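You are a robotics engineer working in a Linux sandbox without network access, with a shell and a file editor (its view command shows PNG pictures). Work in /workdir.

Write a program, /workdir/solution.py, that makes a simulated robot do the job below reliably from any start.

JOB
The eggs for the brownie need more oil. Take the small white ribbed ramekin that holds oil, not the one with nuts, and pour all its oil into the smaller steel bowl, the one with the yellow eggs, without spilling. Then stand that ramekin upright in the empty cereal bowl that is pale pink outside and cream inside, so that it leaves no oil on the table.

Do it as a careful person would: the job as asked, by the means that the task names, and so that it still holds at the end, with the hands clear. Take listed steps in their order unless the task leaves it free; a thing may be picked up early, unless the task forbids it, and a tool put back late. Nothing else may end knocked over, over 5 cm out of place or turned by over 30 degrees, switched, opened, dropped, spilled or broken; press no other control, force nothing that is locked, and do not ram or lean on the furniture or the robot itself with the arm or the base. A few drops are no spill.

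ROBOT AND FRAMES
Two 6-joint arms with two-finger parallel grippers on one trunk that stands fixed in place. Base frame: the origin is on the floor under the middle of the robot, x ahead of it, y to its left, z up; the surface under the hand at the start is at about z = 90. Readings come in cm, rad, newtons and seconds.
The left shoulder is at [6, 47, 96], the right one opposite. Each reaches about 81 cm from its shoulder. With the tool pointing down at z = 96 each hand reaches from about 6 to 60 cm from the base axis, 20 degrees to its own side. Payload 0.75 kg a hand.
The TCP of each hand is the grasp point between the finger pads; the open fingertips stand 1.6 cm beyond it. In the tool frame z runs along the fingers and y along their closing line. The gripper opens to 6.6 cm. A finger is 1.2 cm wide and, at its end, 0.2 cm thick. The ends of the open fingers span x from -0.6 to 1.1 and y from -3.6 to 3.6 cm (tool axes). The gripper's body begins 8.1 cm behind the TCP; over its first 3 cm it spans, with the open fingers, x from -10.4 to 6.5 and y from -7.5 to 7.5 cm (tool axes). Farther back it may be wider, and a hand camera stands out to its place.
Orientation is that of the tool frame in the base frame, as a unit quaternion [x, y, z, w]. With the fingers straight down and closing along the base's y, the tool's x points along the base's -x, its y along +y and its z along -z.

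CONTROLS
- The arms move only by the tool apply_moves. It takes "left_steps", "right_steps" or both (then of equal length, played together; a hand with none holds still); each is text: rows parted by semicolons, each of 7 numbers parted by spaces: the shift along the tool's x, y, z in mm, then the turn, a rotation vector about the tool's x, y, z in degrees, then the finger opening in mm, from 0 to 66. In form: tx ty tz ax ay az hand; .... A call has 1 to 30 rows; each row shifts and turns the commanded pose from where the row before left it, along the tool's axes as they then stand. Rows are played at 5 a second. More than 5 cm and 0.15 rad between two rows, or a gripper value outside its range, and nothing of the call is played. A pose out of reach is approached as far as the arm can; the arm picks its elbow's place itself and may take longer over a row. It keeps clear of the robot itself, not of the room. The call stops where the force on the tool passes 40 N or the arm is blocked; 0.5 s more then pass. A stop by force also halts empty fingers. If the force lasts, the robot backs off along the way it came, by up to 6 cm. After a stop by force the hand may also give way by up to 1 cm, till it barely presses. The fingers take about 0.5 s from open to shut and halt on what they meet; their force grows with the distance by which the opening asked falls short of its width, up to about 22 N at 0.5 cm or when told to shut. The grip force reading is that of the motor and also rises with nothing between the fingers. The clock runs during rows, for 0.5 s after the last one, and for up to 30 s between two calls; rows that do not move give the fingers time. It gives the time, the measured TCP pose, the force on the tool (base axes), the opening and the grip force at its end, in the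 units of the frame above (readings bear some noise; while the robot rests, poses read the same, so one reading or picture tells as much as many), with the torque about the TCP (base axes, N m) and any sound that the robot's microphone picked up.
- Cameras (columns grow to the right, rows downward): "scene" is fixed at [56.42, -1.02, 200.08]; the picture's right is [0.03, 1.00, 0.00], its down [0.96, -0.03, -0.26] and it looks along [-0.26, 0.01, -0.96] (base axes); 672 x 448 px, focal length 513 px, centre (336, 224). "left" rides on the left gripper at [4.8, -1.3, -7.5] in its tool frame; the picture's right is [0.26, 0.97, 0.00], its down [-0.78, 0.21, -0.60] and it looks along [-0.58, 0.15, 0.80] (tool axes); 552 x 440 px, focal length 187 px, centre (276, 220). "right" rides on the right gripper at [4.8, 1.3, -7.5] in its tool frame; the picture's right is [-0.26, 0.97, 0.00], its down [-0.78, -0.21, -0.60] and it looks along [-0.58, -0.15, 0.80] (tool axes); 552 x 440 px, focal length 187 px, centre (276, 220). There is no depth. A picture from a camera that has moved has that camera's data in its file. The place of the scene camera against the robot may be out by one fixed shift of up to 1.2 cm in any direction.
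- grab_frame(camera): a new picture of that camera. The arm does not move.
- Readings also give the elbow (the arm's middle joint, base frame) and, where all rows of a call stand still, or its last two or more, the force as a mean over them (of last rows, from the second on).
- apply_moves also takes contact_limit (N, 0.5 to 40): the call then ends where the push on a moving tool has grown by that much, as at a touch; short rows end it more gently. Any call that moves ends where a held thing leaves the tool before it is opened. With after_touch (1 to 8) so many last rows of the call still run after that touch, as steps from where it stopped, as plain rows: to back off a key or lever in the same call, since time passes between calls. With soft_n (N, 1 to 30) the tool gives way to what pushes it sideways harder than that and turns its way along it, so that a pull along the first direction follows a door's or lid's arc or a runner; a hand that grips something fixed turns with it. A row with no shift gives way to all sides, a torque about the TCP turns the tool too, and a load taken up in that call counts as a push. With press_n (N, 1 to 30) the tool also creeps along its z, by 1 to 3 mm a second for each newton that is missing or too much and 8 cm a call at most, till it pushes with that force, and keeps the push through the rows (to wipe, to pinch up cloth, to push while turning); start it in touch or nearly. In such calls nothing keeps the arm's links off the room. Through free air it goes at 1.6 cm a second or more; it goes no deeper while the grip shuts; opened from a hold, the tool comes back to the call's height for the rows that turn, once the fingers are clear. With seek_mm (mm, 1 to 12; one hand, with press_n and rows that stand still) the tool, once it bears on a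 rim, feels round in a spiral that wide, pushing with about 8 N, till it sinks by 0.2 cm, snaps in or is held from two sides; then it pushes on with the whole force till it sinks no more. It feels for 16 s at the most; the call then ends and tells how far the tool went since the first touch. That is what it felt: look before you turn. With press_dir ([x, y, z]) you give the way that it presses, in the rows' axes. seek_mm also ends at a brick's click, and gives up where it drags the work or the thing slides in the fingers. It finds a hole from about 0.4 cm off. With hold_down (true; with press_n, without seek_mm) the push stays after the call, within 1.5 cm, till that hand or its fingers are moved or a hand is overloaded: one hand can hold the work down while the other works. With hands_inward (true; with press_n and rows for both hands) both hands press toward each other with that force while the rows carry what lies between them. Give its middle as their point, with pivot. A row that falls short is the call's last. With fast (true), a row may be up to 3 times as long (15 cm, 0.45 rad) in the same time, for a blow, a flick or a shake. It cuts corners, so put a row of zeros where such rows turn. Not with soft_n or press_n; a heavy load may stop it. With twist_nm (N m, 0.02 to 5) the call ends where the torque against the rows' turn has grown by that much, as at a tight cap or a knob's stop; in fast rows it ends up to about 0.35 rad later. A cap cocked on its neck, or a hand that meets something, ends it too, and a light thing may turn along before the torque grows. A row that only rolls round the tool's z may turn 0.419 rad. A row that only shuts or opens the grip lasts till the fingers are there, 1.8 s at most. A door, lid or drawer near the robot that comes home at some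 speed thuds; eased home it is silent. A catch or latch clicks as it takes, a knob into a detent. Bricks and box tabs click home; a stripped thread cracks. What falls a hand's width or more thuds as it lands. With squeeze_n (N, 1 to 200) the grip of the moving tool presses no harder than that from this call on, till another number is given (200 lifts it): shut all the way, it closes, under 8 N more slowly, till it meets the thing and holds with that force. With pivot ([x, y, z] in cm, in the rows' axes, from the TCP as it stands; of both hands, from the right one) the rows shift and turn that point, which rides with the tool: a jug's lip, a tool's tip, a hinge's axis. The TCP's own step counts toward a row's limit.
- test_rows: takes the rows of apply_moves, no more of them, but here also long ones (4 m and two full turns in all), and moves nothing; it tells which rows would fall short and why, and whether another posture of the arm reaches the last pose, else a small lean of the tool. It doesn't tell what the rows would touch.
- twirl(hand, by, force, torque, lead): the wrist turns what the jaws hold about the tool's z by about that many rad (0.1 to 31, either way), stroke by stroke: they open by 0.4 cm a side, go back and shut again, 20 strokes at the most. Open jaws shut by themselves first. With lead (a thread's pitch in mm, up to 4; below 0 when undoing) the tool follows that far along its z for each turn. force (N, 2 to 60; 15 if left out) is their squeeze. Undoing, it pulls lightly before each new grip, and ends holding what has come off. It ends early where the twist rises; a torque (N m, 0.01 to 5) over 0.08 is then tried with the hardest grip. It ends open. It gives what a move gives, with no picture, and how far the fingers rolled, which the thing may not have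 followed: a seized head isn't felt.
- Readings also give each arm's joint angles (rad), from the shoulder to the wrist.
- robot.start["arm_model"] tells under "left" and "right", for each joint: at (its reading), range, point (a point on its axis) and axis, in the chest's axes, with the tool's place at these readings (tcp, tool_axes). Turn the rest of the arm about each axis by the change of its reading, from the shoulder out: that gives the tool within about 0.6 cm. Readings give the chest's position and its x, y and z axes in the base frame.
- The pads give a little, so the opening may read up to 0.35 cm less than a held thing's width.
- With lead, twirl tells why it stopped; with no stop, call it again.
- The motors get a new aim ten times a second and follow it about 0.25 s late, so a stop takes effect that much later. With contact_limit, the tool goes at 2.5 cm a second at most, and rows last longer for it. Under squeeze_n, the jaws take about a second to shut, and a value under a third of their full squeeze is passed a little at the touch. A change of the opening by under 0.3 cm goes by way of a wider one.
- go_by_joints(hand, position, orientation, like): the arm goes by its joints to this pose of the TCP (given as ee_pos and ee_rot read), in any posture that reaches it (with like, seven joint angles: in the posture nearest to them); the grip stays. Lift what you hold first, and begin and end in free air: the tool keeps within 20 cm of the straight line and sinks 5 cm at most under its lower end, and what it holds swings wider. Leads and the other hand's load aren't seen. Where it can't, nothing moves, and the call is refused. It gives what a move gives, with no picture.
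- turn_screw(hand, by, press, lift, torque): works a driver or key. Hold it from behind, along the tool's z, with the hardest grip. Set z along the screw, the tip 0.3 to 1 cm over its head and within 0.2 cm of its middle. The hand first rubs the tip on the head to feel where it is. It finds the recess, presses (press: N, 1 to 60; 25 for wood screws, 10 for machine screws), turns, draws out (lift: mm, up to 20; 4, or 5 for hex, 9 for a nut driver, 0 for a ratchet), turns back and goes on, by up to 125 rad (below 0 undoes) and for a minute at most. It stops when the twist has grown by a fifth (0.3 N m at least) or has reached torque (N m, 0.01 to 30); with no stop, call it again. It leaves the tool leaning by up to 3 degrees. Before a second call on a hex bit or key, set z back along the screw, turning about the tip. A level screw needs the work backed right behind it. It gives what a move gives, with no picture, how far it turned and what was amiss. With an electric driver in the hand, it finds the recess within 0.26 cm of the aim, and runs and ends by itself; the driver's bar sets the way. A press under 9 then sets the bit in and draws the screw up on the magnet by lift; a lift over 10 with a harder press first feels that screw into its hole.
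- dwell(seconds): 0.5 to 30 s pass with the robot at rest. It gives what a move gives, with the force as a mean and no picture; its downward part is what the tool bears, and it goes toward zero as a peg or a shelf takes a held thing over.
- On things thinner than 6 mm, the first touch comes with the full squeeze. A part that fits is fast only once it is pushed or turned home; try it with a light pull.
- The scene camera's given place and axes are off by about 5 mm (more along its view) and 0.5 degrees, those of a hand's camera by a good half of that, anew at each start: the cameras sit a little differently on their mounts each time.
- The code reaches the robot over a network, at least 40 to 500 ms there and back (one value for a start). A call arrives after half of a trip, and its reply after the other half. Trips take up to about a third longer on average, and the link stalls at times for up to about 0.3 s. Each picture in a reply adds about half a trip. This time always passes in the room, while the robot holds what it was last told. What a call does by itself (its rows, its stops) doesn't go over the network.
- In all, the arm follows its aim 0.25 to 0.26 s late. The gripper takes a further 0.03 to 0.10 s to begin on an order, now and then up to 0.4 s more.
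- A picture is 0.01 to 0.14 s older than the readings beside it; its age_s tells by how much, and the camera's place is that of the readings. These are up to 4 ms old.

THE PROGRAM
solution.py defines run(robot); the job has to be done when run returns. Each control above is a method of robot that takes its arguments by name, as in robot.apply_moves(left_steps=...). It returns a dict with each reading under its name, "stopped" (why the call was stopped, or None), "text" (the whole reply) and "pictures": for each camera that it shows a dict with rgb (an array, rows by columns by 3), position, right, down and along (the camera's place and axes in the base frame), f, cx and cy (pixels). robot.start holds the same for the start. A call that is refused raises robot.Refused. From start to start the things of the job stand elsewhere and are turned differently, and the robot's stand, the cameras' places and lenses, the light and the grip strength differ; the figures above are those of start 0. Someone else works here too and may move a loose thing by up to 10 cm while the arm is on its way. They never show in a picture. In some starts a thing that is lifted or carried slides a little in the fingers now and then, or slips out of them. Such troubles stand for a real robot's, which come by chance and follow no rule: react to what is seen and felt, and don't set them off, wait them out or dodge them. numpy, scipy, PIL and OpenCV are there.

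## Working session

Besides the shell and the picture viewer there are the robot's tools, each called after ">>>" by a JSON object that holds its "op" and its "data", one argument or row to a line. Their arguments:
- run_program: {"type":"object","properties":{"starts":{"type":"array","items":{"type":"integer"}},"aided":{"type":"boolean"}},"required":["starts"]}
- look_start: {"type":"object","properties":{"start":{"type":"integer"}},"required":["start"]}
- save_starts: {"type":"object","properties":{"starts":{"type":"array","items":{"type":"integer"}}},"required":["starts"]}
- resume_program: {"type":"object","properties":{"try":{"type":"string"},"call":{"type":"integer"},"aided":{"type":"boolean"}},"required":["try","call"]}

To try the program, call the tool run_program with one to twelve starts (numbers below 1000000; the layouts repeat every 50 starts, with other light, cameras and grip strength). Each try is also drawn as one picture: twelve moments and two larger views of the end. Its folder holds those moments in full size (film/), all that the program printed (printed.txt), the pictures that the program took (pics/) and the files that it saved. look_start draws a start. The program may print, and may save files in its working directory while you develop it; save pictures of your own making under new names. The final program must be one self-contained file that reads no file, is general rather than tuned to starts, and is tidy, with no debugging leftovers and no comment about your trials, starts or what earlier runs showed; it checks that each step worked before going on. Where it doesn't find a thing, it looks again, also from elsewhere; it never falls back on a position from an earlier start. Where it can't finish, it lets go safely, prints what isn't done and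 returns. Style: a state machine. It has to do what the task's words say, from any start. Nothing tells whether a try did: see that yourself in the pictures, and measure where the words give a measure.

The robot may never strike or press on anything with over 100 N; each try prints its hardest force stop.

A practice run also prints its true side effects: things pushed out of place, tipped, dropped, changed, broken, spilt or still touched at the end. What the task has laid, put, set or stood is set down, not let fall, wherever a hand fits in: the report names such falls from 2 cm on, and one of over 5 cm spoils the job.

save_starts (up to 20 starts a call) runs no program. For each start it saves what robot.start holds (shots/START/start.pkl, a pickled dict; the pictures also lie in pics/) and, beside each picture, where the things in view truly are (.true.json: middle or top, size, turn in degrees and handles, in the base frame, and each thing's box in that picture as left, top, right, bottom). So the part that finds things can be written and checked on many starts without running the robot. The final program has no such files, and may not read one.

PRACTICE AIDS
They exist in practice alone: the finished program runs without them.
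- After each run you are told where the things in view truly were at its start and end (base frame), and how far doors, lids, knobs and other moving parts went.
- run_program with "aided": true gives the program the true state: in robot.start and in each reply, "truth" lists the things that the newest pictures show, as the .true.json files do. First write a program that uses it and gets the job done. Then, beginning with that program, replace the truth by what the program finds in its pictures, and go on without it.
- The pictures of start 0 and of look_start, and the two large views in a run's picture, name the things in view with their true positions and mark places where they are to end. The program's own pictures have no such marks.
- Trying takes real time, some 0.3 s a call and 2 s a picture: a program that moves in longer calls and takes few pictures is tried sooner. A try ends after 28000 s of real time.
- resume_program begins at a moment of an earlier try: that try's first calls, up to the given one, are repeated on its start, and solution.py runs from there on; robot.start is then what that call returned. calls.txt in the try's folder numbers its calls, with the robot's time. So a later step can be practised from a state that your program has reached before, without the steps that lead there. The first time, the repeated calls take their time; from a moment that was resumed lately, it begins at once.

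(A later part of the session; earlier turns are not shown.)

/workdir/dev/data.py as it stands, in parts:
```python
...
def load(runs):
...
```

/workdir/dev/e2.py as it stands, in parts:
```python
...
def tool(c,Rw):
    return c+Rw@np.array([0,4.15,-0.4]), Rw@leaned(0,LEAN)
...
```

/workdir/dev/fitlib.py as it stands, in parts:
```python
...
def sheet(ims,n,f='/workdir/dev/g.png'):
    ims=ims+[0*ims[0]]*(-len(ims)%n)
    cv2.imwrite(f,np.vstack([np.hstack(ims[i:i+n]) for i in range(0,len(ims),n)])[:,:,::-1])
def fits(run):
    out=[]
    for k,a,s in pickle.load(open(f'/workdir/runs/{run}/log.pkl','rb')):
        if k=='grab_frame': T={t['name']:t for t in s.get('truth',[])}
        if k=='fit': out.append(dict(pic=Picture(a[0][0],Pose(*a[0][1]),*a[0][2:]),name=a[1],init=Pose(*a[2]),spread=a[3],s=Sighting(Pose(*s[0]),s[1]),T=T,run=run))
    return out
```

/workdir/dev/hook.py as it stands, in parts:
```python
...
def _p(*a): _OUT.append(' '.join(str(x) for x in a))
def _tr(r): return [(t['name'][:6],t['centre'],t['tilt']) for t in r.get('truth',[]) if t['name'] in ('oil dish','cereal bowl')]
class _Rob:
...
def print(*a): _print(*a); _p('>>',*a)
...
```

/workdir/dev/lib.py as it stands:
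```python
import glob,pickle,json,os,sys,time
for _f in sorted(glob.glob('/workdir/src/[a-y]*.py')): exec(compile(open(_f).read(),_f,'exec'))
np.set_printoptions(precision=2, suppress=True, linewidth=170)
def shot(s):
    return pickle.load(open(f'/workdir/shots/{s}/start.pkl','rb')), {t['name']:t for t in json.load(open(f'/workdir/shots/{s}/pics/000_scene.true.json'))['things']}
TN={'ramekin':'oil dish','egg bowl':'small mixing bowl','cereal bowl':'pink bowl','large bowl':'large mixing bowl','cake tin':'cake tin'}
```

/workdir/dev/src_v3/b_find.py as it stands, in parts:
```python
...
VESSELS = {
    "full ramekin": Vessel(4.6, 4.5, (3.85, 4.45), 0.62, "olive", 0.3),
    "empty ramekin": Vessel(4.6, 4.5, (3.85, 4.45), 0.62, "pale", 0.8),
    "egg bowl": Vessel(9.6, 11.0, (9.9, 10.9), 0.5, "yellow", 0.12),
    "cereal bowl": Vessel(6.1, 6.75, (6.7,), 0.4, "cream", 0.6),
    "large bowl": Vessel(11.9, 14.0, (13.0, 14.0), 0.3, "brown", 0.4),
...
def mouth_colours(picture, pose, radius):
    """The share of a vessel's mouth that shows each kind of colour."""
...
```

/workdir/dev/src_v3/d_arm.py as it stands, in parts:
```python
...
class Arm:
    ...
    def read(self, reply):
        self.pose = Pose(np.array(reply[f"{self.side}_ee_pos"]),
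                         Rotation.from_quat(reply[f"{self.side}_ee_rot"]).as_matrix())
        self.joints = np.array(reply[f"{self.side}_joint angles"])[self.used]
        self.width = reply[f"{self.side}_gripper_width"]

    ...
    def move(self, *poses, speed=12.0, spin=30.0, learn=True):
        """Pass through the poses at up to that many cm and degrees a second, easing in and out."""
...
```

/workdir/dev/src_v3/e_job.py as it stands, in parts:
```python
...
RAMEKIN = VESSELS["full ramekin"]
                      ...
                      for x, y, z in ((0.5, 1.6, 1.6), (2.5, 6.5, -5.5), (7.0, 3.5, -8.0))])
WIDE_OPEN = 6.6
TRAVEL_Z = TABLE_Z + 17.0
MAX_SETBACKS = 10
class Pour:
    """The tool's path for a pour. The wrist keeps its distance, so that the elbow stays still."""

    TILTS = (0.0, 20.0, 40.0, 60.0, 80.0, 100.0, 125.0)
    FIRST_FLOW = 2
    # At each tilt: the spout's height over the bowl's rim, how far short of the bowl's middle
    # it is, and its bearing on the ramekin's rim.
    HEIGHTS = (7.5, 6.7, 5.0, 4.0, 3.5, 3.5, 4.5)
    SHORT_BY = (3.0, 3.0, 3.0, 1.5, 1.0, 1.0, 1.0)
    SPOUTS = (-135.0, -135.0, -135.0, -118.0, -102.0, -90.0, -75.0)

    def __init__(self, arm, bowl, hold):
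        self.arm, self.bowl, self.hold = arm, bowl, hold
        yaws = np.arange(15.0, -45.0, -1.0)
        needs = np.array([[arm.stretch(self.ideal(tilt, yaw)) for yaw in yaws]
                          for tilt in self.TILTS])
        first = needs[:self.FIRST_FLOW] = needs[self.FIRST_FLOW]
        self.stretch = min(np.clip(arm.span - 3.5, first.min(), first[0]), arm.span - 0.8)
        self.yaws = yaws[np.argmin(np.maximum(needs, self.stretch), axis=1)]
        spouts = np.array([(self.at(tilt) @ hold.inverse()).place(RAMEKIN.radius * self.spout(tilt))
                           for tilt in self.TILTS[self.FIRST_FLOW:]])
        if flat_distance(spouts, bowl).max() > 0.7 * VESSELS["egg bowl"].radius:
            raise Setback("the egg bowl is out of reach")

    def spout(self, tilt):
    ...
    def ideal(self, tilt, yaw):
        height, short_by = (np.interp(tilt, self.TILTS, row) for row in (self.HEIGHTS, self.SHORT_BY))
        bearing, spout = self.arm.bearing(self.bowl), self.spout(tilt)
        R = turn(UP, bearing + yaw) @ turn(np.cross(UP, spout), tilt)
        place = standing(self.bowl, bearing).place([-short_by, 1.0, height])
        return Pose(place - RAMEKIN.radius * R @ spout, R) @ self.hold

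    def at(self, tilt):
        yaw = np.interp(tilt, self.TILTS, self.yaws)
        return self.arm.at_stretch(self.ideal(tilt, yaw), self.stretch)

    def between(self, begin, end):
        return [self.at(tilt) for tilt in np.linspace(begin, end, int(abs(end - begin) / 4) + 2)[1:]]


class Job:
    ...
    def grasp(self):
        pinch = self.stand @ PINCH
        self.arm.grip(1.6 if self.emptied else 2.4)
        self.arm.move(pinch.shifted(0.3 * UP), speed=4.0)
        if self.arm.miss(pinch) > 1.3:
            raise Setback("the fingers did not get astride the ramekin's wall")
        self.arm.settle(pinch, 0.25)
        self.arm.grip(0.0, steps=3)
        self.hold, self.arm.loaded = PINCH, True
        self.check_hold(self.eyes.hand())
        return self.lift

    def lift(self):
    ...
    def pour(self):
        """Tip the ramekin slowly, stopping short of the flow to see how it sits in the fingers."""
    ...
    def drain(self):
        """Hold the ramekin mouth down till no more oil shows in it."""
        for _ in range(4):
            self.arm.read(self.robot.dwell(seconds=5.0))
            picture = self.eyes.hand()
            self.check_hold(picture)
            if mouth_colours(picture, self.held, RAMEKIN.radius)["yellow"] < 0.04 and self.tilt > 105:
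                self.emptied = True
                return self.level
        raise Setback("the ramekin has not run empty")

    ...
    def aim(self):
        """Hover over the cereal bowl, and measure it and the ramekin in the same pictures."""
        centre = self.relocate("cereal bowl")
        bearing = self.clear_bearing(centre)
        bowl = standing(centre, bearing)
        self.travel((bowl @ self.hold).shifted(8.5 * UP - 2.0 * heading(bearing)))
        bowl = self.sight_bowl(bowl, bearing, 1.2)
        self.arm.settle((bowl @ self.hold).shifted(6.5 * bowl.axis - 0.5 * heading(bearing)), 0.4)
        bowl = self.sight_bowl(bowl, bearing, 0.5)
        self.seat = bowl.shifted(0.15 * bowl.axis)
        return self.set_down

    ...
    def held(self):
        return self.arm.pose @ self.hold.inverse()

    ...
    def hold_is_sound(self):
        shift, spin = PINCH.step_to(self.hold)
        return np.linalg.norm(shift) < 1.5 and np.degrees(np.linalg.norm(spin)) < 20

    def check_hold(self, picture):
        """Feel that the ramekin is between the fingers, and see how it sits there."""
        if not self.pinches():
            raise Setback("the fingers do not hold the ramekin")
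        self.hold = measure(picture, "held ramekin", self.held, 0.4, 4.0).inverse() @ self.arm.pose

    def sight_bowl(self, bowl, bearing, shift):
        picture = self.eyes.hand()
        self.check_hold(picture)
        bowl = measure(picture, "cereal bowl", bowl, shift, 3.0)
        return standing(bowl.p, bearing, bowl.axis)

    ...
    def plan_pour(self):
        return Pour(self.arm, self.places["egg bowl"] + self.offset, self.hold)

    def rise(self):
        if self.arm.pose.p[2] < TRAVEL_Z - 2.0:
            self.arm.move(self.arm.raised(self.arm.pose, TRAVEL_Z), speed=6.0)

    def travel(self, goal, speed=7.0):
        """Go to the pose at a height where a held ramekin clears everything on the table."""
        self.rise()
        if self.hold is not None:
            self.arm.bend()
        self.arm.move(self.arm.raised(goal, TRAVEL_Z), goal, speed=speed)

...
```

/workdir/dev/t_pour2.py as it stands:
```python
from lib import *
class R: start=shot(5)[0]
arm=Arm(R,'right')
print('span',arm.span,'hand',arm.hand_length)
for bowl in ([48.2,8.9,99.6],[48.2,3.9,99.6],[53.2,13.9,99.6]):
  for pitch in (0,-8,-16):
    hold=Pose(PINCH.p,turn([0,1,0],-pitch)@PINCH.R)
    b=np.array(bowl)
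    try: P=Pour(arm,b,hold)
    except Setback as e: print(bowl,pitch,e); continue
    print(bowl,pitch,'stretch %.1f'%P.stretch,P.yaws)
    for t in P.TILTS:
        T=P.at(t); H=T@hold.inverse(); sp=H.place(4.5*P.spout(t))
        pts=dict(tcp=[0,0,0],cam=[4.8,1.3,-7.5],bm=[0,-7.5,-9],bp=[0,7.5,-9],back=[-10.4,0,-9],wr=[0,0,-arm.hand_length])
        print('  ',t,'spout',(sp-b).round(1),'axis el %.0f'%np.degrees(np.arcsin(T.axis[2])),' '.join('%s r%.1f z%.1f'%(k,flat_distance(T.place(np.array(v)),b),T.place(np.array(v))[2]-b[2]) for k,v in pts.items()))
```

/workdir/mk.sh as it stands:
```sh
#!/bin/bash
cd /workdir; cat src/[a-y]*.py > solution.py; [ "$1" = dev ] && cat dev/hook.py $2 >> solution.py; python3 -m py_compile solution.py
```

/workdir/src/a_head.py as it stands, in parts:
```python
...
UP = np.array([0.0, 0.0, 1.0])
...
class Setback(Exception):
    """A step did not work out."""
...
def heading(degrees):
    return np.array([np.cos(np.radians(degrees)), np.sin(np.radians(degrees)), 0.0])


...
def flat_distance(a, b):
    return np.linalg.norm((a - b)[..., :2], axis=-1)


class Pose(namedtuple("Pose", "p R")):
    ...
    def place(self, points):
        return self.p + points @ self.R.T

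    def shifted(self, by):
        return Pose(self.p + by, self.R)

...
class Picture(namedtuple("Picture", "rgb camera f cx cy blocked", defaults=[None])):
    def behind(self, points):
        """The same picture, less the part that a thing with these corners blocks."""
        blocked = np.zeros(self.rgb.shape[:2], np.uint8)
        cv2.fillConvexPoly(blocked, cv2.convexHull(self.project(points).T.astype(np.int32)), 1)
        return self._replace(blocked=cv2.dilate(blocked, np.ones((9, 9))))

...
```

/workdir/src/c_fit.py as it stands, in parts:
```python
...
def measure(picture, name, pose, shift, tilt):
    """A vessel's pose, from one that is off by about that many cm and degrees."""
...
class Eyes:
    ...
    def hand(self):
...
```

View /workdir/runs/010_start5/film/06_60s.png

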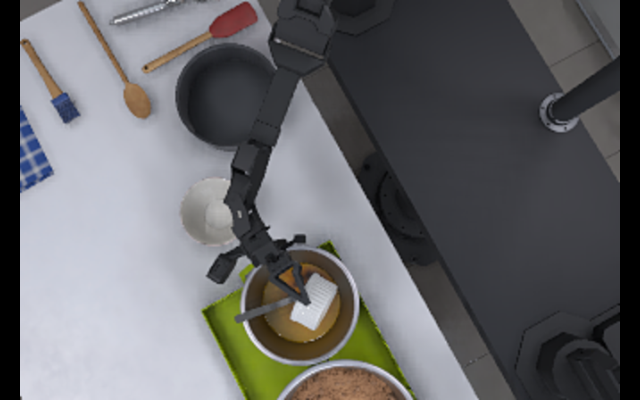

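```bash
cd /workdir/dev; python3 - <<'E'
from fitlib import *
L=pickle.load(open('../runs/010_start5/log.pkl','rb'))
for k,a,r in L:
    if k=='grab_frame':
        T={t['name']:t for t in r.get('truth',[])}
        P=Pose(np.array(r['right_ee_pos']),Rotation.from_quat(r['right_ee_rot']).as_matrix()) if 'right_ee_pos' in r else P
        print(a['camera'],[(T[n]['centre'],T[n].get('yaw'),T[n].get('tilt'),T[n].get('foot_top_z'),T[n].get('now')) for n in ('fork','small hanging ring') if n in T], P.place(np.array([[-10.4,0,-9],[-12,-2,-13],[0,-7.5,-9]])).round(1).tolist()) if 'P' in dir() else 0
    elif k!='fit': P=Pose(np.array(r['right_ee_pos']),Rotation.from_quat(r['right_ee_rot']).as_matrix())
E
```

```text
scene [([57.3, 39.4, 98.0], -111.0, 138, [90.8, 105.2], None), ([40.3, 15.1, 96.5], None, None, None, 90.0)] [[40.1, -47.4, 127.4], [41.6, -49.5, 131.4], [29.7, -55.0, 127.1]]
right [([57.3, 39.4, 98.0], -111.0, 138, [90.8, 105.2], None), ([40.3, 15.1, 96.5], None, None, None, 90.0)] [[25.9, -5.0, 115.8], [27.1, -6.9, 120.0], [28.1, -16.1, 109.8]]
right [([57.3, 39.4, 98.0], -111.0, 138, [90.8, 105.2], None), ([40.3, 15.1, 96.5], None, None, None, 90.0)] [[29.1, -5.2, 110.8], [30.7, -7.1, 114.9], [30.8, -16.3, 104.6]]
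right [([57.3, 39.4, 98.0], -111.0, 138, [90.8, 105.2], None), ([40.3, 15.1, 96.5], None, None, None, 90.0)] [[29.6, -5.0, 106.7], [31.1, -6.9, 110.8], [31.3, -16.0, 100.5]]
right [([57.3, 39.4, 98.0], -111.0, 138, [90.8, 105.2], None), ([40.3, 15.1, 96.5], None, None, None, 90.0)] [[29.4, -5.3, 110.5], [30.9, -7.3, 114.5], [31.2, -16.2, 103.9]]
right [([57.3, 39.4, 98.0], -111.0, 138, [90.8, 105.2], None), ([40.3, 15.1, 96.5], None, None, None, 90.0)] [[29.3, -5.7, 120.9], [30.7, -7.8, 124.9], [31.0, -16.5, 114.2]]
scene [([57.3, 39.4, 98.0], -111.0, 138, [90.8, 105.2], None), ([40.3, 15.1, 96.5], None, None, None, 90.0)] [[37.2, 7.8, 119.0], [38.6, 6.2, 123.2], [41.0, -3.1, 113.4]]
right [([57.3, 39.4, 98.0], -111.0, 138, [90.8, 105.2], None), ([40.3, 15.1, 96.5], None, None, None, 90.0)] [[41.1, 7.2, 120.6], [42.9, 4.4, 123.9], [43.8, -1.3, 111.4]]
right [([57.3, 39.4, 98.0], -111.0, 138, [90.8, 105.2], None), ([40.3, 15.1, 96.5], None, None, None, 90.0)] [[56.2, 0.6, 115.1], [58.6, -3.3, 114.0], [48.7, -0.9, 104.8]]
right [([57.3, 39.4, 98.0], -111.0, 138, [90.8, 105.2], None), ([40.5, 15.2, 96.6], None, None, None, 90.0)] [[60.5, -2.1, 103.4], [61.1, -4.7, 99.5], [47.8, -2.1, 101.7]]
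right [([57.3, 39.4, 98.0], -110.0, 138, [90.8, 105.2], None), ([40.2, 14.9, 96.5], None, None, None, 89.9)] [[37.8, 8.8, 118.6], [39.4, 7.6, 122.9], [40.7, -2.8, 114.0]]
scene [([57.3, 39.4, 98.0], -110.0, 138, [90.8, 105.2], None), ([40.2, 14.9, 96.5], None, None, None, 89.9)] [[37.8, 8.8, 118.6], [39.4, 7.6, 122.9], [40.7, -2.8, 114.0]]
right [([57.3, 39.4, 98.0], -110.0, 138, [90.8, 105.2], None), ([40.2, 14.9, 96.5], None, None, None, 89.9)] [[55.6, -9.7, 115.6], [56.5, -11.3, 120.0], [51.8, -21.3, 111.8]]
right [([57.3, 39.4, 98.0], -110.0, 138, [90.8, 105.2], None), ([40.2, 14.9, 96.5], None, None, None, 89.9)] [[56.8, -9.2, 112.5], [57.9, -11.0, 116.7], [52.7, -20.6, 108.4]]
right [([57.3, 39.3, 98.0], -110.0, 139, [90.8, 105.1], None), ([40.2, 14.9, 96.5], None, None, None, 89.9)] [[57.4, -7.6, 107.7], [58.4, -8.9, 112.1], [53.4, -19.3, 104.6]]
right [([57.3, 39.3, 98.0], -110.0, 139, [90.8, 105.1], None), ([40.2, 14.9, 96.5], None, None, None, 89.9)] [[57.4, -7.6, 107.4], [58.4, -9.0, 111.8], [53.4, -19.4, 104.3]]
right [([57.3, 39.3, 98.0], -110.0, 139, [90.8, 105.1], None), ([40.2, 14.9, 96.5], None, None, None, 89.9)] [[57.4, -7.5, 111.8], [58.5, -8.8, 116.2], [53.4, -19.3, 108.9]]
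```

```bash
cd /workdir/dev; python3 - <<'E'
from fitlib import *
ims=[]
for run in ('010_start5','010_start3'):
    L=pickle.load(open(f'../runs/{run}/log.pkl','rb'))
    G=[(a['camera'],r) for k,a,r in L if k=='grab_frame']
    for i in (6,7,8,9,10,11):
        c,r=G[i]; im=r['pictures'][c]['rgb']
        if c=='scene': im=cv2.resize(im[220:380,300:460],(400,400),interpolation=cv2.INTER_CUBIC)
        else: im=cv2.resize(im[0:320,0:320],(400,400),interpolation=cv2.INTER_CUBIC)
        ims.append(im)
    for f in fits(run):
        if 'ramekin' in f['name']: print(f['name'][:4],{k:round(float(v),2) for k,v in mouth_colours(f['pic'],f['s'].pose,4.5).items() if k in('yellow','olive')})
sheet(ims,4)
E
```

```text
full {'olive': 0.34, 'yellow': 0.0}
full {'olive': 0.21, 'yellow': 0.0}
held {'olive': 0.0, 'yellow': 0.0}
held {'olive': 0.0, 'yellow': 0.0}
held {'olive': 0.0, 'yellow': 0.0}
held {'olive': 0.05, 'yellow': 0.0}
held {'olive': 0.08, 'yellow': 0.08}
held {'olive': 0.0, 'yellow': 0.0}
held {'olive': 0.0, 'yellow': 0.0}
held {'olive': 0.0, 'yellow': 0.0}
held {'olive': 0.0, 'yellow': 0.0}
empt {'olive': 0.0, 'yellow': 0.0}
full {'olive': 0.34, 'yellow': 0.0}
full {'olive': 0.26, 'yellow': 0.0}
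held {'olive': 0.0, 'yellow': 0.0}
held {'olive': 0.0, 'yellow': 0.0}
held {'olive': 0.0, 'yellow': 0.0}
held {'olive': 0.02, 'yellow': 0.0}
held {'olive': 0.06, 'yellow': 0.06}
held {'olive': 0.0, 'yellow': 0.0}
held {'olive': 0.0, 'yellow': 0.0}
held {'olive': 0.0, 'yellow': 0.0}
held {'olive': 0.0, 'yellow': 0.0}
held {'olive': 0.0, 'yellow': 0.0}
held {'olive': 0.01, 'yellow': 0.0}
empt {'olive': 0.0, 'yellow': 0.0}
```

View /workdir/dev/g.png

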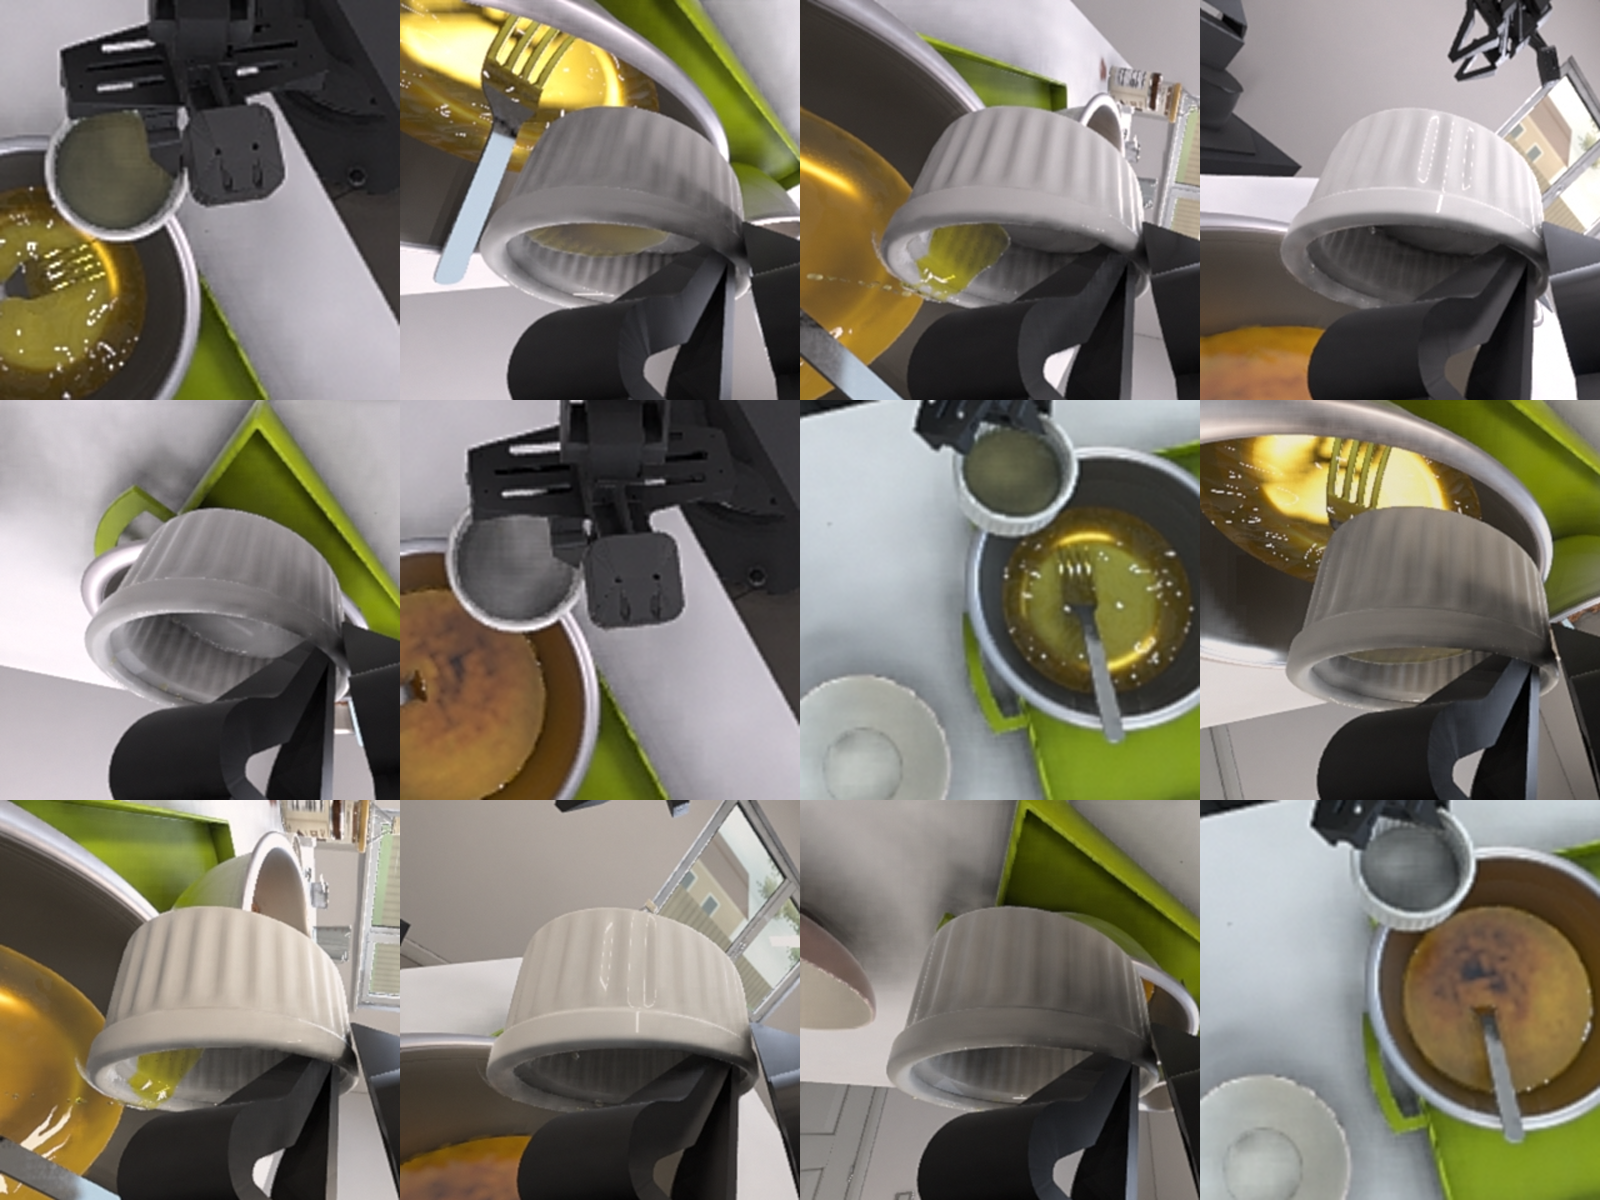

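```bash
cd /workdir && python3 - <<'E'
p='src/e_job.py'; s=open(p).read()
def rep(a,b):
    global s
    assert s.count(a)==1,a
    s=s.replace(a,b)
rep('''WIDE_OPEN = 6.6
''','''# The end of the fingers' rail that swings lowest in a pour.
RAIL_END = np.array([[x, -7.5, z] for x in (-2.0, 2.0) for z in (-8.0, -10.0)])
RAMEKIN_BODY = np.array([RAMEKIN.radius * heading(angle) - depth * UP
                         for angle in range(0, 360, 15) for depth in (0.0, RAMEKIN.height)])
WIDE_OPEN = 6.6
''')
rep('100.0, 125.0)','100.0, 122.0)')
rep('HEIGHTS = (7.5, 6.7, 5.0, 4.0, 3.5, 3.5, 4.5)','HEIGHTS = (8.5, 7.5, 5.8, 4.5, 4.0, 4.0, 4.5)')
rep('SPOUTS = (-135.0, -135.0, -135.0, -118.0, -102.0, -90.0, -75.0)','SPOUTS = (-147.0, -147.0, -147.0, -126.0, -106.0, -90.0, -75.0)')
rep('''        if flat_distance(spouts, bowl).max() > 0.7 * VESSELS["egg bowl"].radius:
            raise Setback("the egg bowl is out of reach")
''','''        self.reaches = flat_distance(spouts, bowl).max() < 0.7 * VESSELS["egg bowl"].radius
''')
rep('''        return Pose(place - RAMEKIN.radius * R @ spout, R) @ self.hold
''','''        tool = Pose(place - RAMEKIN.radius * R @ spout, R) @ self.hold
        return tool.shifted(max(self.bowl[2] + 3.0 - tool.place(RAIL_END)[:, 2].min(), 0.0) * UP)
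''')
rep('''        self.check_hold(self.eyes.hand())
        plan = self.plan_pour()
        self.travel(plan.at(0.0))''','''        plan = self.checked_plan()
        self.travel(plan.at(0.0))''')
rep('''            self.check_hold(self.eyes.hand())
            self.arm.move(*self.plan_pour().between(self.tilt, tilt), speed=6.0, spin=10.0)''','''            plan = self.checked_plan()
            self.arm.move(*plan.between(self.tilt, tilt), speed=6.0, spin=10.0)''')
rep('["yellow"] < 0.04','["yellow"] < 0.02')
rep('''        self.travel((bowl @ self.hold).shifted(8.5 * UP - 2.0 * heading(bearing)))''','''        self.travel((bowl @ self.hold).shifted(9.0 * UP - 3.0 * heading(bearing)))''')
rep('6.5 * bowl.axis - 0.5 * heading(bearing)','6.5 * bowl.axis - 1.2 * heading(bearing)')
rep('''        bowl = measure(picture, "cereal bowl", bowl, shift, 3.0)''','''        bowl = measure(picture.behind(self.held.place(RAMEKIN_BODY)), "cereal bowl", bowl, shift, 3.0)''')
rep('''        return np.linalg.norm(shift) < 1.5 and np.degrees(np.linalg.norm(spin)) < 20
''','''        return (np.linalg.norm(shift) < 1.5 and np.degrees(np.linalg.norm(spin)) < 20
                and self.plan_pour().reaches)
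''')
rep('''    def rise(self):''','''    def checked_plan(self):
        self.check_hold(self.eyes.hand())
        plan = self.plan_pour()
        if not plan.reaches and self.tilt < Pour.TILTS[Pour.FIRST_FLOW]:
            raise Setback("held like this, the ramekin does not reach over the egg bowl")
        return plan

    def rise(self):''')
open(p,'w').write(s)
p='dev/hook.py'; s=open(p).read()
s=s.replace("if t['name'] in ('oil dish','cereal bowl')]","if t['name'] in ('oil dish','cereal bowl')]")
open(p,'w').write(s)
E
cd dev; sed -i 's/try: P=Pour(arm,b,hold)/try: P=Pour(arm,b,hold); print(P.reaches,end=" ")/; s/for bowl in (.*/for bowl in ([48.2,3.9,99.6],[53.2,13.9,99.6]):/; s/for pitch in (0,-8,-16)/for pitch in (5,-10)/' t_pour2.py; python3 t_pour2.py; cd ..; ./mk.sh dev
```

```text
span 60.58334776166636 hand 19.97117172326149
True [48.2, 3.9, 99.6] 5 stretch 50.6 [ 15.  15.  15.  10.  -6. -21. -38.]
   0.0 spout [ -8.5 -10.3   8.5] axis el -50 tcp r13.4 z8.1 cam r20.7 z10.8 bm r14.8 z15.0 bp r22.8 z15.0 back r12.0 z21.7 wr r23.9 z23.4
   20.0 spout [-5.8 -5.7  7.5] axis el -32 tcp r10.1 z9.5 cam r16.4 z9.8 bm r11.1 z12.9 bp r19.3 z15.7 back r8.7 z22.9 wr r21.5 z20.2
   40.0 spout [-2.7 -1.7  5.8] axis el -14 tcp r7.6 z10.0 cam r12.1 z7.9 bm r7.6 z9.5 bp r15.7 z14.8 back r5.8 z21.6 wr r19.0 z14.8
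   60.0 spout [-1.7 -0.5  4.5] axis el -3 tcp r6.1 z11.3 cam r11.6 z9.2 bm r7.4 z6.5 bp r13.1 z17.0 back r6.9 z19.2 wr r19.0 z12.4
   80.0 spout [-1.3 -0.1  4. ] axis el 2 tcp r3.2 z12.4 cam r10.6 z11.8 bm r8.1 z4.9 bp r10.3 z19.1 back r10.8 z15.3 wr r19.6 z11.5
   100.0 spout [-1.3 -0.   4. ] axis el 8 tcp r1.0 z12.6 cam r9.9 z13.4 bm r8.9 z4.0 bp r10.8 z18.8 back r13.9 z10.2 wr r20.7 z9.9
   122.0 spout [-1.2  0.   5.4] axis el 15 tcp r3.6 z12.8 cam r10.7 z14.3 bm r9.6 z4.3 bp r14.4 z16.6 back r15.0 z5.1 wr r21.9 z7.5
True [48.2, 3.9, 99.6] -10 stretch 54.7 [ 15.  15.  15.  10.  -6. -20. -36.]
   0.0 spout [ -9.1 -11.4   8.5] axis el -65 tcp r14.3 z8.1 cam r21.0 z12.9 bm r14.2 z16.3 bp r22.5 z16.3 back r11.1 z20.7 wr r21.1 z26.2
   20.0 spout [-6.4 -6.4  7.5] axis el -47 tcp r10.6 z9.5 cam r16.7 z12.1 bm r10.5 z14.7 bp r18.9 z17.5 back r7.6 z22.9 wr r19.1 z24.1
   40.0 spout [-2.7 -1.7  5.8] axis el -28 tcp r7.6 z10.0 cam r11.8 z10.1 bm r6.8 z11.6 bp r14.6 z16.8 back r3.2 z22.6 wr r16.7 z19.3
   60.0 spout [-1.7 -0.5  4.5] axis el -14 tcp r6.1 z11.3 cam r10.9 z10.7 bm r7.1 z8.1 bp r11.5 z18.7 back r4.6 z20.4 wr r17.3 z16.0
   80.0 spout [-1.2 -0.   4. ] axis el -2 tcp r3.2 z12.4 cam r9.8 z12.4 bm r7.8 z5.7 bp r8.9 z19.9 back r10.2 z16.1 wr r18.7 z13.2
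   100.0 spout [-1.2 -0.   4. ] axis el 9 tcp r0.9 z12.6 cam r9.9 z13.0 bm r8.6 z3.8 bp r10.8 z18.6 back r13.7 z10.4 wr r20.5 z9.4
   122.0 spout [-1.4 -0.1  6.5] axis el 23 tcp r3.6 z13.9 cam r11.5 z14.1 bm r9.0 z4.2 bp r14.9 z16.5 back r14.5 z6.0 wr r21.6 z6.1
True [53.2, 13.9, 99.6] 5 stretch 59.8 [  7.   7.   7.  -8. -15. -27. -42.]
   0.0 spout [ -8.7 -11.5   8.5] axis el -50 tcp r13.2 z8.1 cam r21.1 z10.8 bm r16.1 z15.0 bp r22.5 z15.0 back r11.6 z21.7 wr r24.6 z23.4
   20.0 spout [-6.1 -6.8  7.5] axis el -32 tcp r9.7 z9.5 cam r16.8 z9.8 bm r12.4 z12.9 bp r19.3 z15.7 back r8.9 z22.9 wr r22.5 z20.2
   40.0 spout [-3.2 -2.6  5.8] axis el -14 tcp r7.4 z10.0 cam r12.8 z7.9 bm r8.8 z9.5 bp r16.2 z14.8 back r6.9 z21.6 wr r20.2 z14.8
   60.0 spout [-1.8 -0.7  4.5] axis el -3 tcp r5.7 z11.3 cam r11.7 z9.2 bm r8.0 z6.5 bp r13.1 z17.0 back r7.5 z19.2 wr r19.5 z12.4
   80.0 spout [-1.4 -0.1  4. ] axis el 2 tcp r3.1 z12.4 cam r10.7 z11.8 bm r8.3 z4.9 bp r10.4 z19.1 back r11.0 z15.3 wr r19.8 z11.5
   100.0 spout [-1.3 -0.1  4. ] axis el 8 tcp r1.1 z12.6 cam r10.0 z13.4 bm r9.0 z4.0 bp r11.0 z18.8 back r14.0 z10.2 wr r20.8 z9.9
   122.0 spout [-1.3 -0.1  5.4] axis el 15 tcp r3.7 z12.8 cam r11.0 z14.3 bm r9.9 z4.3 bp r14.6 z16.6 back r15.0 z5.1 wr r22.1 z7.5
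False [53.2, 13.9, 99.6] -10 stretch 59.8 [  2.   2.   2. -20. -44. -40. -44.]
   0.0 spout [-12.1 -17.1   8.5] axis el -65 tcp r18.0 z8.1 cam r25.6 z12.9 bm r20.7 z16.3 bp r24.9 z16.3 back r12.9 z20.7 wr r26.1 z26.2
   20.0 spout [ -9.2 -11.4   7.5] axis el -47 tcp r13.0 z9.5 cam r20.9 z12.1 bm r16.6 z14.7 bp r21.5 z17.5 back r10.2 z22.9 wr r24.4 z24.1
   40.0 spout [-5.6 -5.7  5.8] axis el -28 tcp r8.6 z10.0 cam r15.8 z10.1 bm r12.0 z11.6 bp r17.7 z16.8 back r7.4 z22.6 wr r21.9 z19.3
   60.0 spout [-3.3 -2.7  4.5] axis el -14 tcp r5.5 z11.3 cam r12.9 z10.7 bm r10.5 z8.1 bp r13.3 z18.7 back r7.8 z20.4 wr r20.6 z16.0
   80.0 spout [-1.4 -0.2  4. ] axis el -2 tcp r2.7 z12.4 cam r10.4 z12.4 bm r8.9 z5.7 bp r9.7 z19.9 back r11.1 z16.1 wr r19.7 z13.2
   100.0 spout [-1.3 -0.1  4. ] axis el 9 tcp r1.4 z12.6 cam r10.4 z13.0 bm r9.1 z3.8 bp r11.3 z18.6 back r14.1 z10.4 wr r21.0 z9.4
   122.0 spout [-3.5 -1.9  6.5] axis el 23 tcp r5.2 z13.9 cam r14.0 z14.1 bm r11.5 z4.2 bp r16.3 z16.5 back r14.6 z6.0 wr r23.6 z6.1
```

>>> {"op": "run_program", "data": {
  "starts": [0,1,6,7,12,18],
  "aided": true
}}

```text
start 0: the program ran to its end; ended at 129 s after 51 calls; force stops 0; side effects: none; picture: runs/011_start0/film.png
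truly, at the start (base frame, cm): oil dish middle [30.8, 9.0, 92.3], turned -3.0 degrees; small mixing bowl middle [48.2, 13.9, 95.0], turned 90.0 degrees; pink bowl top [51.8, -7.0, 90.7], turned 96.0 degrees; silicone spatula middle [41.5, -44.5, 90.6], turned -178.0 degrees; whisk middle [42.5, -54.0, 92.7], turned 168.0 degrees; large mixing bowl middle [52.2, 38.4, 96.1], turned 90.0 degrees; cake tin middle [41.5, -28.5, 93.7], turned 90.0 degrees; fork middle [57.3, 44.4, 98.0], turned -111.0 degrees; small hanging ring middle [40.3, 20.1, 96.5], turned to 90.0 degrees (shut 8.0, open 100.0); wooden spoon middle [59.5, -49.5, 90.8], turned 93.0 degrees; hazelnut dish middle [42.0, 74.5, 92.3], turned 90.0 degrees; serving tray middle [51.9, 27.2, 91.5], turned 90.0 degrees; lid middle [34.0, 85.0, 102.0], turned 75.0 degrees; large hanging ring middle [63.2, 28.3, 99.2], turned to 33.0 degrees (shut 8.0, open 100.0); cocoa tin middle [34.0, 85.0, 96.3], turned 75.0 degrees
truly, at the end (base frame, cm): oil dish middle [51.3, -6.6, 94.0], turned -17.0 degrees; small mixing bowl middle [48.2, 13.9, 95.0], turned 90.0 degrees; pink bowl top [51.4, -6.8, 90.7], turned 99.0 degrees; silicone spatula middle [41.5, -44.5, 90.6], turned -178.0 degrees; large mixing bowl middle [52.2, 38.4, 96.1], turned 90.0 degrees; whisk middle [42.5, -54.0, 92.7], turned 168.0 degrees; fork middle [57.3, 44.3, 98.0], turned -110.0 degrees; cake tin middle [41.5, -28.5, 93.7], turned 90.0 degrees; small hanging ring middle [40.3, 20.1, 96.5], turned to 90.0 degrees (shut 8.0, open 100.0); hazelnut dish middle [42.0, 74.5, 92.3], turned 90.0 degrees; serving tray middle [51.9, 27.2, 91.5], turned 90.0 degrees; lid middle [34.0, 85.0, 102.0], turned 75.0 degrees; wooden spoon middle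 [59.5, -49.5, 90.8], turned 93.0 degrees; large hanging ring middle [63.2, 28.4, 99.1], turned to 35.1 degrees (shut 8.0, open 100.0); cocoa tin middle [34.0, 85.0, 96.3], turned 75.0 degrees
truly, parts that move: small hanging ring turns from 8 (shut) to 100 (open) degrees: 90 at the start, 90 to 90 on the way, 90 at the end; large hanging ring turns from 8 (shut) to 100 (open) degrees: 33 at the start, 33 to 35.1 on the way, 35.1 at the end

start 1: the program ran to its end; ended at 127 s after 54 calls; force stops 0; side effects: none; picture: runs/011_start1/film.png
truly, at the start (base frame, cm): oil dish middle [36.0, -0.3, 92.3], turned -7.0 degrees; small mixing bowl middle [53.2, 8.9, 95.0], turned 90.0 degrees; pink bowl top [50.9, -13.2, 90.7], turned 101.0 degrees; cereal bowl middle [50.9, -13.2, 93.1], turned 101.0 degrees; lid middle [39.0, 80.0, 102.0], turned 75.0 degrees; large mixing bowl middle [57.2, 33.4, 96.1], turned 90.0 degrees; fork middle [62.3, 39.4, 98.0], turned -111.0 degrees; hazelnut dish middle [47.0, 69.5, 92.3], turned 90.0 degrees; cake tin middle [46.5, -33.5, 93.7], turned 90.0 degrees; cocoa tin middle [39.0, 80.0, 96.3], turned 75.0 degrees; small hanging ring middle [45.3, 15.1, 96.5], turned to 90.0 degrees (shut 8.0, open 100.0); fork middle [56.7, 7.1, 95.6], turned 170.0 degrees
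truly, at the end (base frame, cm): oil dish middle [50.7, -13.2, 94.0], turned -17.0 degrees; small mixing bowl middle [53.2, 8.9, 95.0], turned 90.0 degrees; pink bowl top [50.9, -13.2, 90.7], turned 101.0 degrees; silicone spatula middle [46.5, -49.5, 90.6], turned -178.0 degrees; cake tin middle [46.5, -33.5, 93.7], turned 90.0 degrees; whisk middle [47.5, -59.0, 92.7], turned 168.0 degrees; lid middle [39.0, 80.0, 102.0], turned 75.0 degrees; large mixing bowl middle [57.2, 33.4, 96.1], turned 90.0 degrees; fork middle [62.3, 39.3, 98.0], turned -110.0 degrees; hazelnut dish middle [47.0, 69.5, 92.3], turned 90.0 degrees; cocoa tin middle [39.0, 80.0, 96.3], turned 75.0 degrees; small hanging ring middle [45.3, 15.1, 96.5], turned to 90.0 degrees (shut 8.0, open 100.0); wooden spoon middle [64.5, -54.5, 90.8], turned 93.0 degrees
truly, parts that move: small hanging ring turns from 8 (shut) to 100 (open) degrees: 90 at the start, 90 to 90 on the way, 90 at the end

start 6: the program ran to its end; ended at 125 s after 52 calls; force stops 0; side effects: none; picture: runs/011_start6/film.png
truly, at the start (base frame, cm): oil dish middle [35.0, -12.5, 92.3], turned 89.0 degrees; small mixing bowl middle [53.2, 3.9, 95.0], turned 90.0 degrees; pink bowl top [59.5, -16.5, 90.7], turned -86.0 degrees; lid middle [39.0, 75.0, 102.0], turned 75.0 degrees; hazelnut dish middle [47.0, 64.5, 92.3], turned 90.0 degrees; cocoa tin middle [39.0, 75.0, 96.3], turned 75.0 degrees; small hanging ring middle [45.3, 10.1, 96.5], turned to 90.0 degrees (shut 8.0, open 100.0); large mixing bowl middle [57.2, 28.4, 96.1], turned 90.0 degrees; fork middle [62.3, 34.4, 98.0], turned -111.0 degrees; cake tin middle [46.5, -38.5, 93.7], turned 90.0 degrees; fork middle [56.7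, 2.1, 95.6], turned 170.0 degrees; lid middle [40.0, 87.0, 106.7], turned 90.0 degrees; cereal bowl middle [59.5, -16.5, 93.1], turned -86.0 degrees
truly, at the end (base frame, cm): oil dish middle [59.1, -16.1, 94.0], turned 66.0 degrees; small mixing bowl middle [53.2, 3.9, 95.0], turned 90.0 degrees; pink bowl top [59.2, -16.3, 90.7], turned -87.0 degrees; silicone spatula middle [46.5, -54.5, 90.6], turned -178.0 degrees; cake tin middle [46.5, -38.5, 93.7], turned 90.0 degrees; lid middle [39.0, 75.0, 102.0], turned 75.0 degrees; hazelnut dish middle [47.0, 64.5, 92.3], turned 90.0 degrees; whisk middle [47.5, -64.0, 92.7], turned 168.0 degrees; cocoa tin middle [39.0, 75.0, 96.3], turned 75.0 degrees; large mixing bowl middle [57.2, 28.4, 96.1], turned 90.0 degrees; fork middle [62.3, 34.3, 98.0], turned -110.0 degrees; lid middle [40.0, 87.0, 106.7], turned 90.0 degrees
truly, parts that move: small hanging ring turns from 8 (shut) to 100 (open) degrees: 90 at the start, 90 to 90 on the way, 90 at the end; large hanging ring turns from 8 (shut) to 100 (open) degrees: 33 at the start, 33 to 34.9 on the way, 34.9 at the end; split ring turns from -70 (shut) to 70 (open) degrees: 0 at the start, 0 to 0 on the way, 0 at the end

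start 7: the program ran to its end; ended at 30 s after 25 calls; force stops 0; side effects: oil dish is still touched; picture: runs/011_start7/film.png
truly, at the start (base frame, cm): oil dish middle [30.4, 9.0, 92.3], turned 92.0 degrees; small mixing bowl middle [48.2, 3.9, 95.0], turned 90.0 degrees; pink bowl top [48.1, -18.1, 90.7], turned -89.0 degrees; lid middle [34.0, 75.0, 102.0], turned 75.0 degrees; hazelnut dish middle [42.0, 64.5, 92.3], turned 90.0 degrees; cereal bowl middle [48.1, -18.1, 93.1], turned -89.0 degrees; small hanging ring middle [40.3, 10.1, 96.5], turned to 90.0 degrees (shut 8.0, open 100.0); fork middle [57.3, 34.4, 98.0], turned -111.0 degrees; cocoa tin middle [34.0, 75.0, 96.3], turned 75.0 degrees; large mixing bowl middle [52.2, 28.4, 96.1], turned 90.0 degrees; fork middle [51.7, 2.1, 95.6], turned 170.0 degrees; cake tin middle [41.5, -38.5, 93.7], turned 90.0 degrees; lid middle [35.0, 87.0, 106.7], turned 90.0 degrees
truly, at the end (base frame, cm): oil dish middle [30.5, 9.3, 92.3], turned 88.0 degrees; small mixing bowl middle [48.2, 3.9, 95.0], turned 90.0 degrees; pink bowl top [48.1, -18.1, 90.7], turned -89.0 degrees; small hanging ring middle [40.3, 10.1, 96.5], turned to 90.0 degrees (shut 8.0, open 100.0); serving tray middle [51.9, 17.3, 91.5], turned 90.0 degrees; fork middle [51.7, 2.1, 95.6], turned 170.0 degrees; large mixing bowl middle [52.2, 28.4, 96.1], turned 90.0 degrees; lid middle [34.0, 75.0, 102.0], turned 75.0 degrees; hazelnut dish middle [42.0, 64.5, 92.3], turned 90.0 degrees; fork middle [57.3, 34.4, 98.0], turned -111.0 degrees; cocoa tin middle [34.0, 75.0, 96.3], turned 75.0 degrees; cereal bowl middle [48.1, -18.1, 93.1], turned -89.0 degrees; large hanging ring middle [63.2, 18.4,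 99.2], turned to 33.0 degrees (shut 8.0, open 100.0); lid middle [35.0, 87.0, 106.7], turned 90.0 degrees
truly, parts that move: small hanging ring turns from 8 (shut) to 100 (open) degrees: 90 at the start, 90 to 90 on the way, 90 at the end; large hanging ring turns from 8 (shut) to 100 (open) degrees: 33 at the start, 33 to 33 on the way, 33 at the end
grasp: the fingers did not get astride the ramekin's wall
recover: row 1 steps farther than a row can; nothing moved
recover: row 1 steps farther than a row can; nothing moved
recover: row 1 steps farther than a row can; nothing moved
recover: row 1 steps farther than a row can; nothing moved
recover: row 1 steps farther than a row can; nothing moved
recover: row 1 steps farther than a row can; nothing moved
recover: row 1 steps farther than a row can; nothing moved
recover: row 1 steps farther than a row can; nothing moved
recover: row 1 steps farther than a row can; nothing moved
recover: row 1 steps farther than a row can; nothing moved
recover: row 1 steps farther than a row can; nothing moved
recover: row 1 steps farther than a row can; nothing moved
recover: row 1 steps farther than a row can; nothing moved
Not done: the oil has not all been poured into the egg bowl.
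Not done: the ramekin was not seen standing upright in the cereal bowl.

start 12: the program ran to its end; ended at 124 s after 67 calls; force stops 0; side effects: oil dish is still touched; picture: runs/011_start12/film.png
truly, at the start (base frame, cm): oil dish middle [32.2, 6.0, 92.3], turned 90.0 degrees; small mixing bowl middle [48.2, 13.9, 95.0], turned 90.0 degrees; pink bowl top [42.7, -8.4, 90.7], turned -16.0 degrees; silicone spatula middle [41.5, -44.5, 90.6], turned -178.0 degrees; whisk middle [42.5, -54.0, 92.7], turned 168.0 degrees; large mixing bowl middle [52.2, 38.4, 96.1], turned 90.0 degrees; cake tin middle [41.5, -28.5, 93.7], turned 90.0 degrees; fork middle [57.3, 44.4, 98.0], turned -111.0 degrees; small hanging ring middle [40.3, 20.1, 96.5], turned to 90.0 degrees (shut 8.0, open 100.0); hazelnut dish middle [42.0, 74.5, 92.3], turned 90.0 degrees; wooden spoon middle [59.5, -49.5, 90.8], turned 93.0 degrees; serving tray middle [51.9, 27.2, 91.5], turned 90.0 degrees; lid middle [34.0, 85.0, 102.0], turned 75.0 degrees; large hanging ring middle [63.2, 28.3, 99.2], turned to 33.0 degrees (shut 8.0, open 100.0); cocoa tin middle [34.0, 85.0, 96.3], turned 75.0 degrees; split ring middle [64.5, 27.9, 97.3], turned to 0.0 degrees (shut -70.0, open 70.0)
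truly, at the end (base frame, cm): oil dish middle [31.6, 7.8, 92.3], turned 108.0 degrees; small mixing bowl middle [48.3, 13.9, 95.0], turned 90.0 degrees; pink bowl top [42.7, -8.4, 90.7], turned -16.0 degrees; small hanging ring middle [40.3, 20.1, 96.5], turned to 89.9 degrees (shut 8.0, open 100.0); fork middle [51.7, 12.1, 95.6], turned 170.0 degrees; cereal bowl middle [42.7, -8.4, 93.1], turned -16.0 degrees; serving tray middle [51.9, 27.3, 91.5], turned 90.0 degrees; large mixing bowl middle [52.2, 38.4, 96.1], turned 90.0 degrees; fork middle [57.3, 44.3, 98.0], turned -110.0 degrees; hazelnut dish middle [42.0, 74.5, 92.3], turned 90.0 degrees; lid middle [34.0, 85.0, 102.0], turned 75.0 degrees; large hanging ring middle [63.2, 28.4, 99.2], turned to 34.2 degrees (shut 8.0, open 100.0); split ring middle [64.5, 28.0, 97.3], turned to 0.0 degrees (shut -70.0, open 70.0); cake tin middle [41.5, -28.5, 93.7], turned 90.0 degrees; cocoa tin middle [34.0, 85.0, 96.3], turned 75.0 degrees
truly, parts that move: small hanging ring turns from 8 (shut) to 100 (open) degrees: 90 at the start, 89.9 to 90 on the way, 89.9 at the end; large hanging ring turns from 8 (shut) to 100 (open) degrees: 33 at the start, 33 to 34.2 on the way, 34.2 at the end; split ring turns from -70 (shut) to 70 (open) degrees: 0 at the start, 0 to 0 on the way, 0 at the end
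lift: stopped in row 9 (right hand): the held thing left the tool; the commanded pose is now the measured one
lift: stopped in row 9 (right hand): the held thing left the tool; the commanded pose is now the measured one
grasp: the fingers did not get astride the ramekin's wall
recover: row 1 steps farther than a row can; nothing moved
recover: row 1 steps farther than a row can; nothing moved
recover: row 1 steps farther than a row can; nothing moved
recover: row 1 steps farther than a row can; nothing moved
recover: row 1 steps farther than a row can; nothing moved
recover: row 1 steps farther than a row can; nothing moved
recover: row 1 steps farther than a row can; nothing moved
recover: row 1 steps farther than a row can; nothing moved
recover: row 1 steps farther than a row can; nothing moved
recover: row 1 steps farther than a row can; nothing moved
recover: row 1 steps farther than a row can; nothing moved
Not done: the oil has not all been poured into the egg bowl.
Not done: the ramekin was not seen standing upright in the cereal bowl.

start 18: the program ran to its end; ended at 146 s after 52 calls; force stops 0; side effects: none; picture: runs/011_start18/film.png
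truly, at the start (base frame, cm): oil dish middle [30.7, 10.5, 92.3], turned -5.0 degrees; small mixing bowl middle [48.2, 13.9, 95.0], turned 90.0 degrees; pink bowl top [40.3, -6.8, 90.7], turned -176.0 degrees; silicone spatula middle [41.5, -44.5, 90.6], turned -178.0 degrees; whisk middle [42.5, -54.0, 92.7], turned 168.0 degrees; large mixing bowl middle [52.2, 38.4, 96.1], turned 90.0 degrees; cake tin middle [41.5, -28.5, 93.7], turned 90.0 degrees; fork middle [57.3, 44.4, 98.0], turned -111.0 degrees; small hanging ring middle [40.3, 20.1, 96.5], turned to 90.0 degrees (shut 8.0, open 100.0); hazelnut dish middle [42.0, 74.5, 92.3], turned 90.0 degrees; wooden spoon middle [59.5, -49.5, 90.8], turned 93.0 degrees; serving tray middle [51.9, 27.2, 91.5], turned 90.0 degrees; lid middle [34.0, 85.0, 102.0], turned 75.0 degrees; large hanging ring middle [63.2, 28.3, 99.2], turned to 33.0 degrees (shut 8.0, open 100.0); cocoa tin middle [34.0, 85.0, 96.3], turned 75.0 degrees
truly, at the end (base frame, cm): oil dish middle [40.6, -7.2, 94.0], turned -14.0 degrees; small mixing bowl middle [48.2, 13.9, 95.0], turned 90.0 degrees; pink bowl top [40.4, -7.0, 90.7], turned -175.0 degrees; silicone spatula middle [41.5, -44.5, 90.6], turned -178.0 degrees; large mixing bowl middle [52.2, 38.4, 96.1], turned 90.0 degrees; whisk middle [42.5, -54.0, 92.7], turned 168.0 degrees; fork middle [57.3, 44.3, 98.0], turned -110.0 degrees; cake tin middle [41.5, -28.5, 93.7], turned 90.0 degrees; small hanging ring middle [40.3, 20.1, 96.5], turned to 90.0 degrees (shut 8.0, open 100.0); hazelnut dish middle [42.0, 74.5, 92.3], turned 90.0 degrees; serving tray middle [51.9, 27.2, 91.5], turned 90.0 degrees; wooden spoon middle [59.5, -49.5, 90.8], turned 93.0 degrees; lid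 middle [34.0, 85.0, 102.0], turned 75.0 degrees; large hanging ring middle [63.2, 28.4, 99.1], turned to 35.2 degrees (shut 8.0, open 100.0); cocoa tin middle [34.0, 85.0, 96.3], turned 75.0 degrees
truly, parts that move: small hanging ring turns from 8 (shut) to 100 (open) degrees: 90 at the start, 90 to 90 on the way, 90 at the end; large hanging ring turns from 8 (shut) to 100 (open) degrees: 33 at the start, 33 to 35.2 on the way, 35.2 at the end
```

```bash
ls /workdir/runs
```

```text
002_start4
003_start14
004_start14
007_start14
007_start3
007_start4
008_start14
009_start0
009_start14
009_start3
009_start5
010_start14
010_start3
010_start5
011_start0
011_start1
011_start12
011_start18
011_start6
011_start7
```

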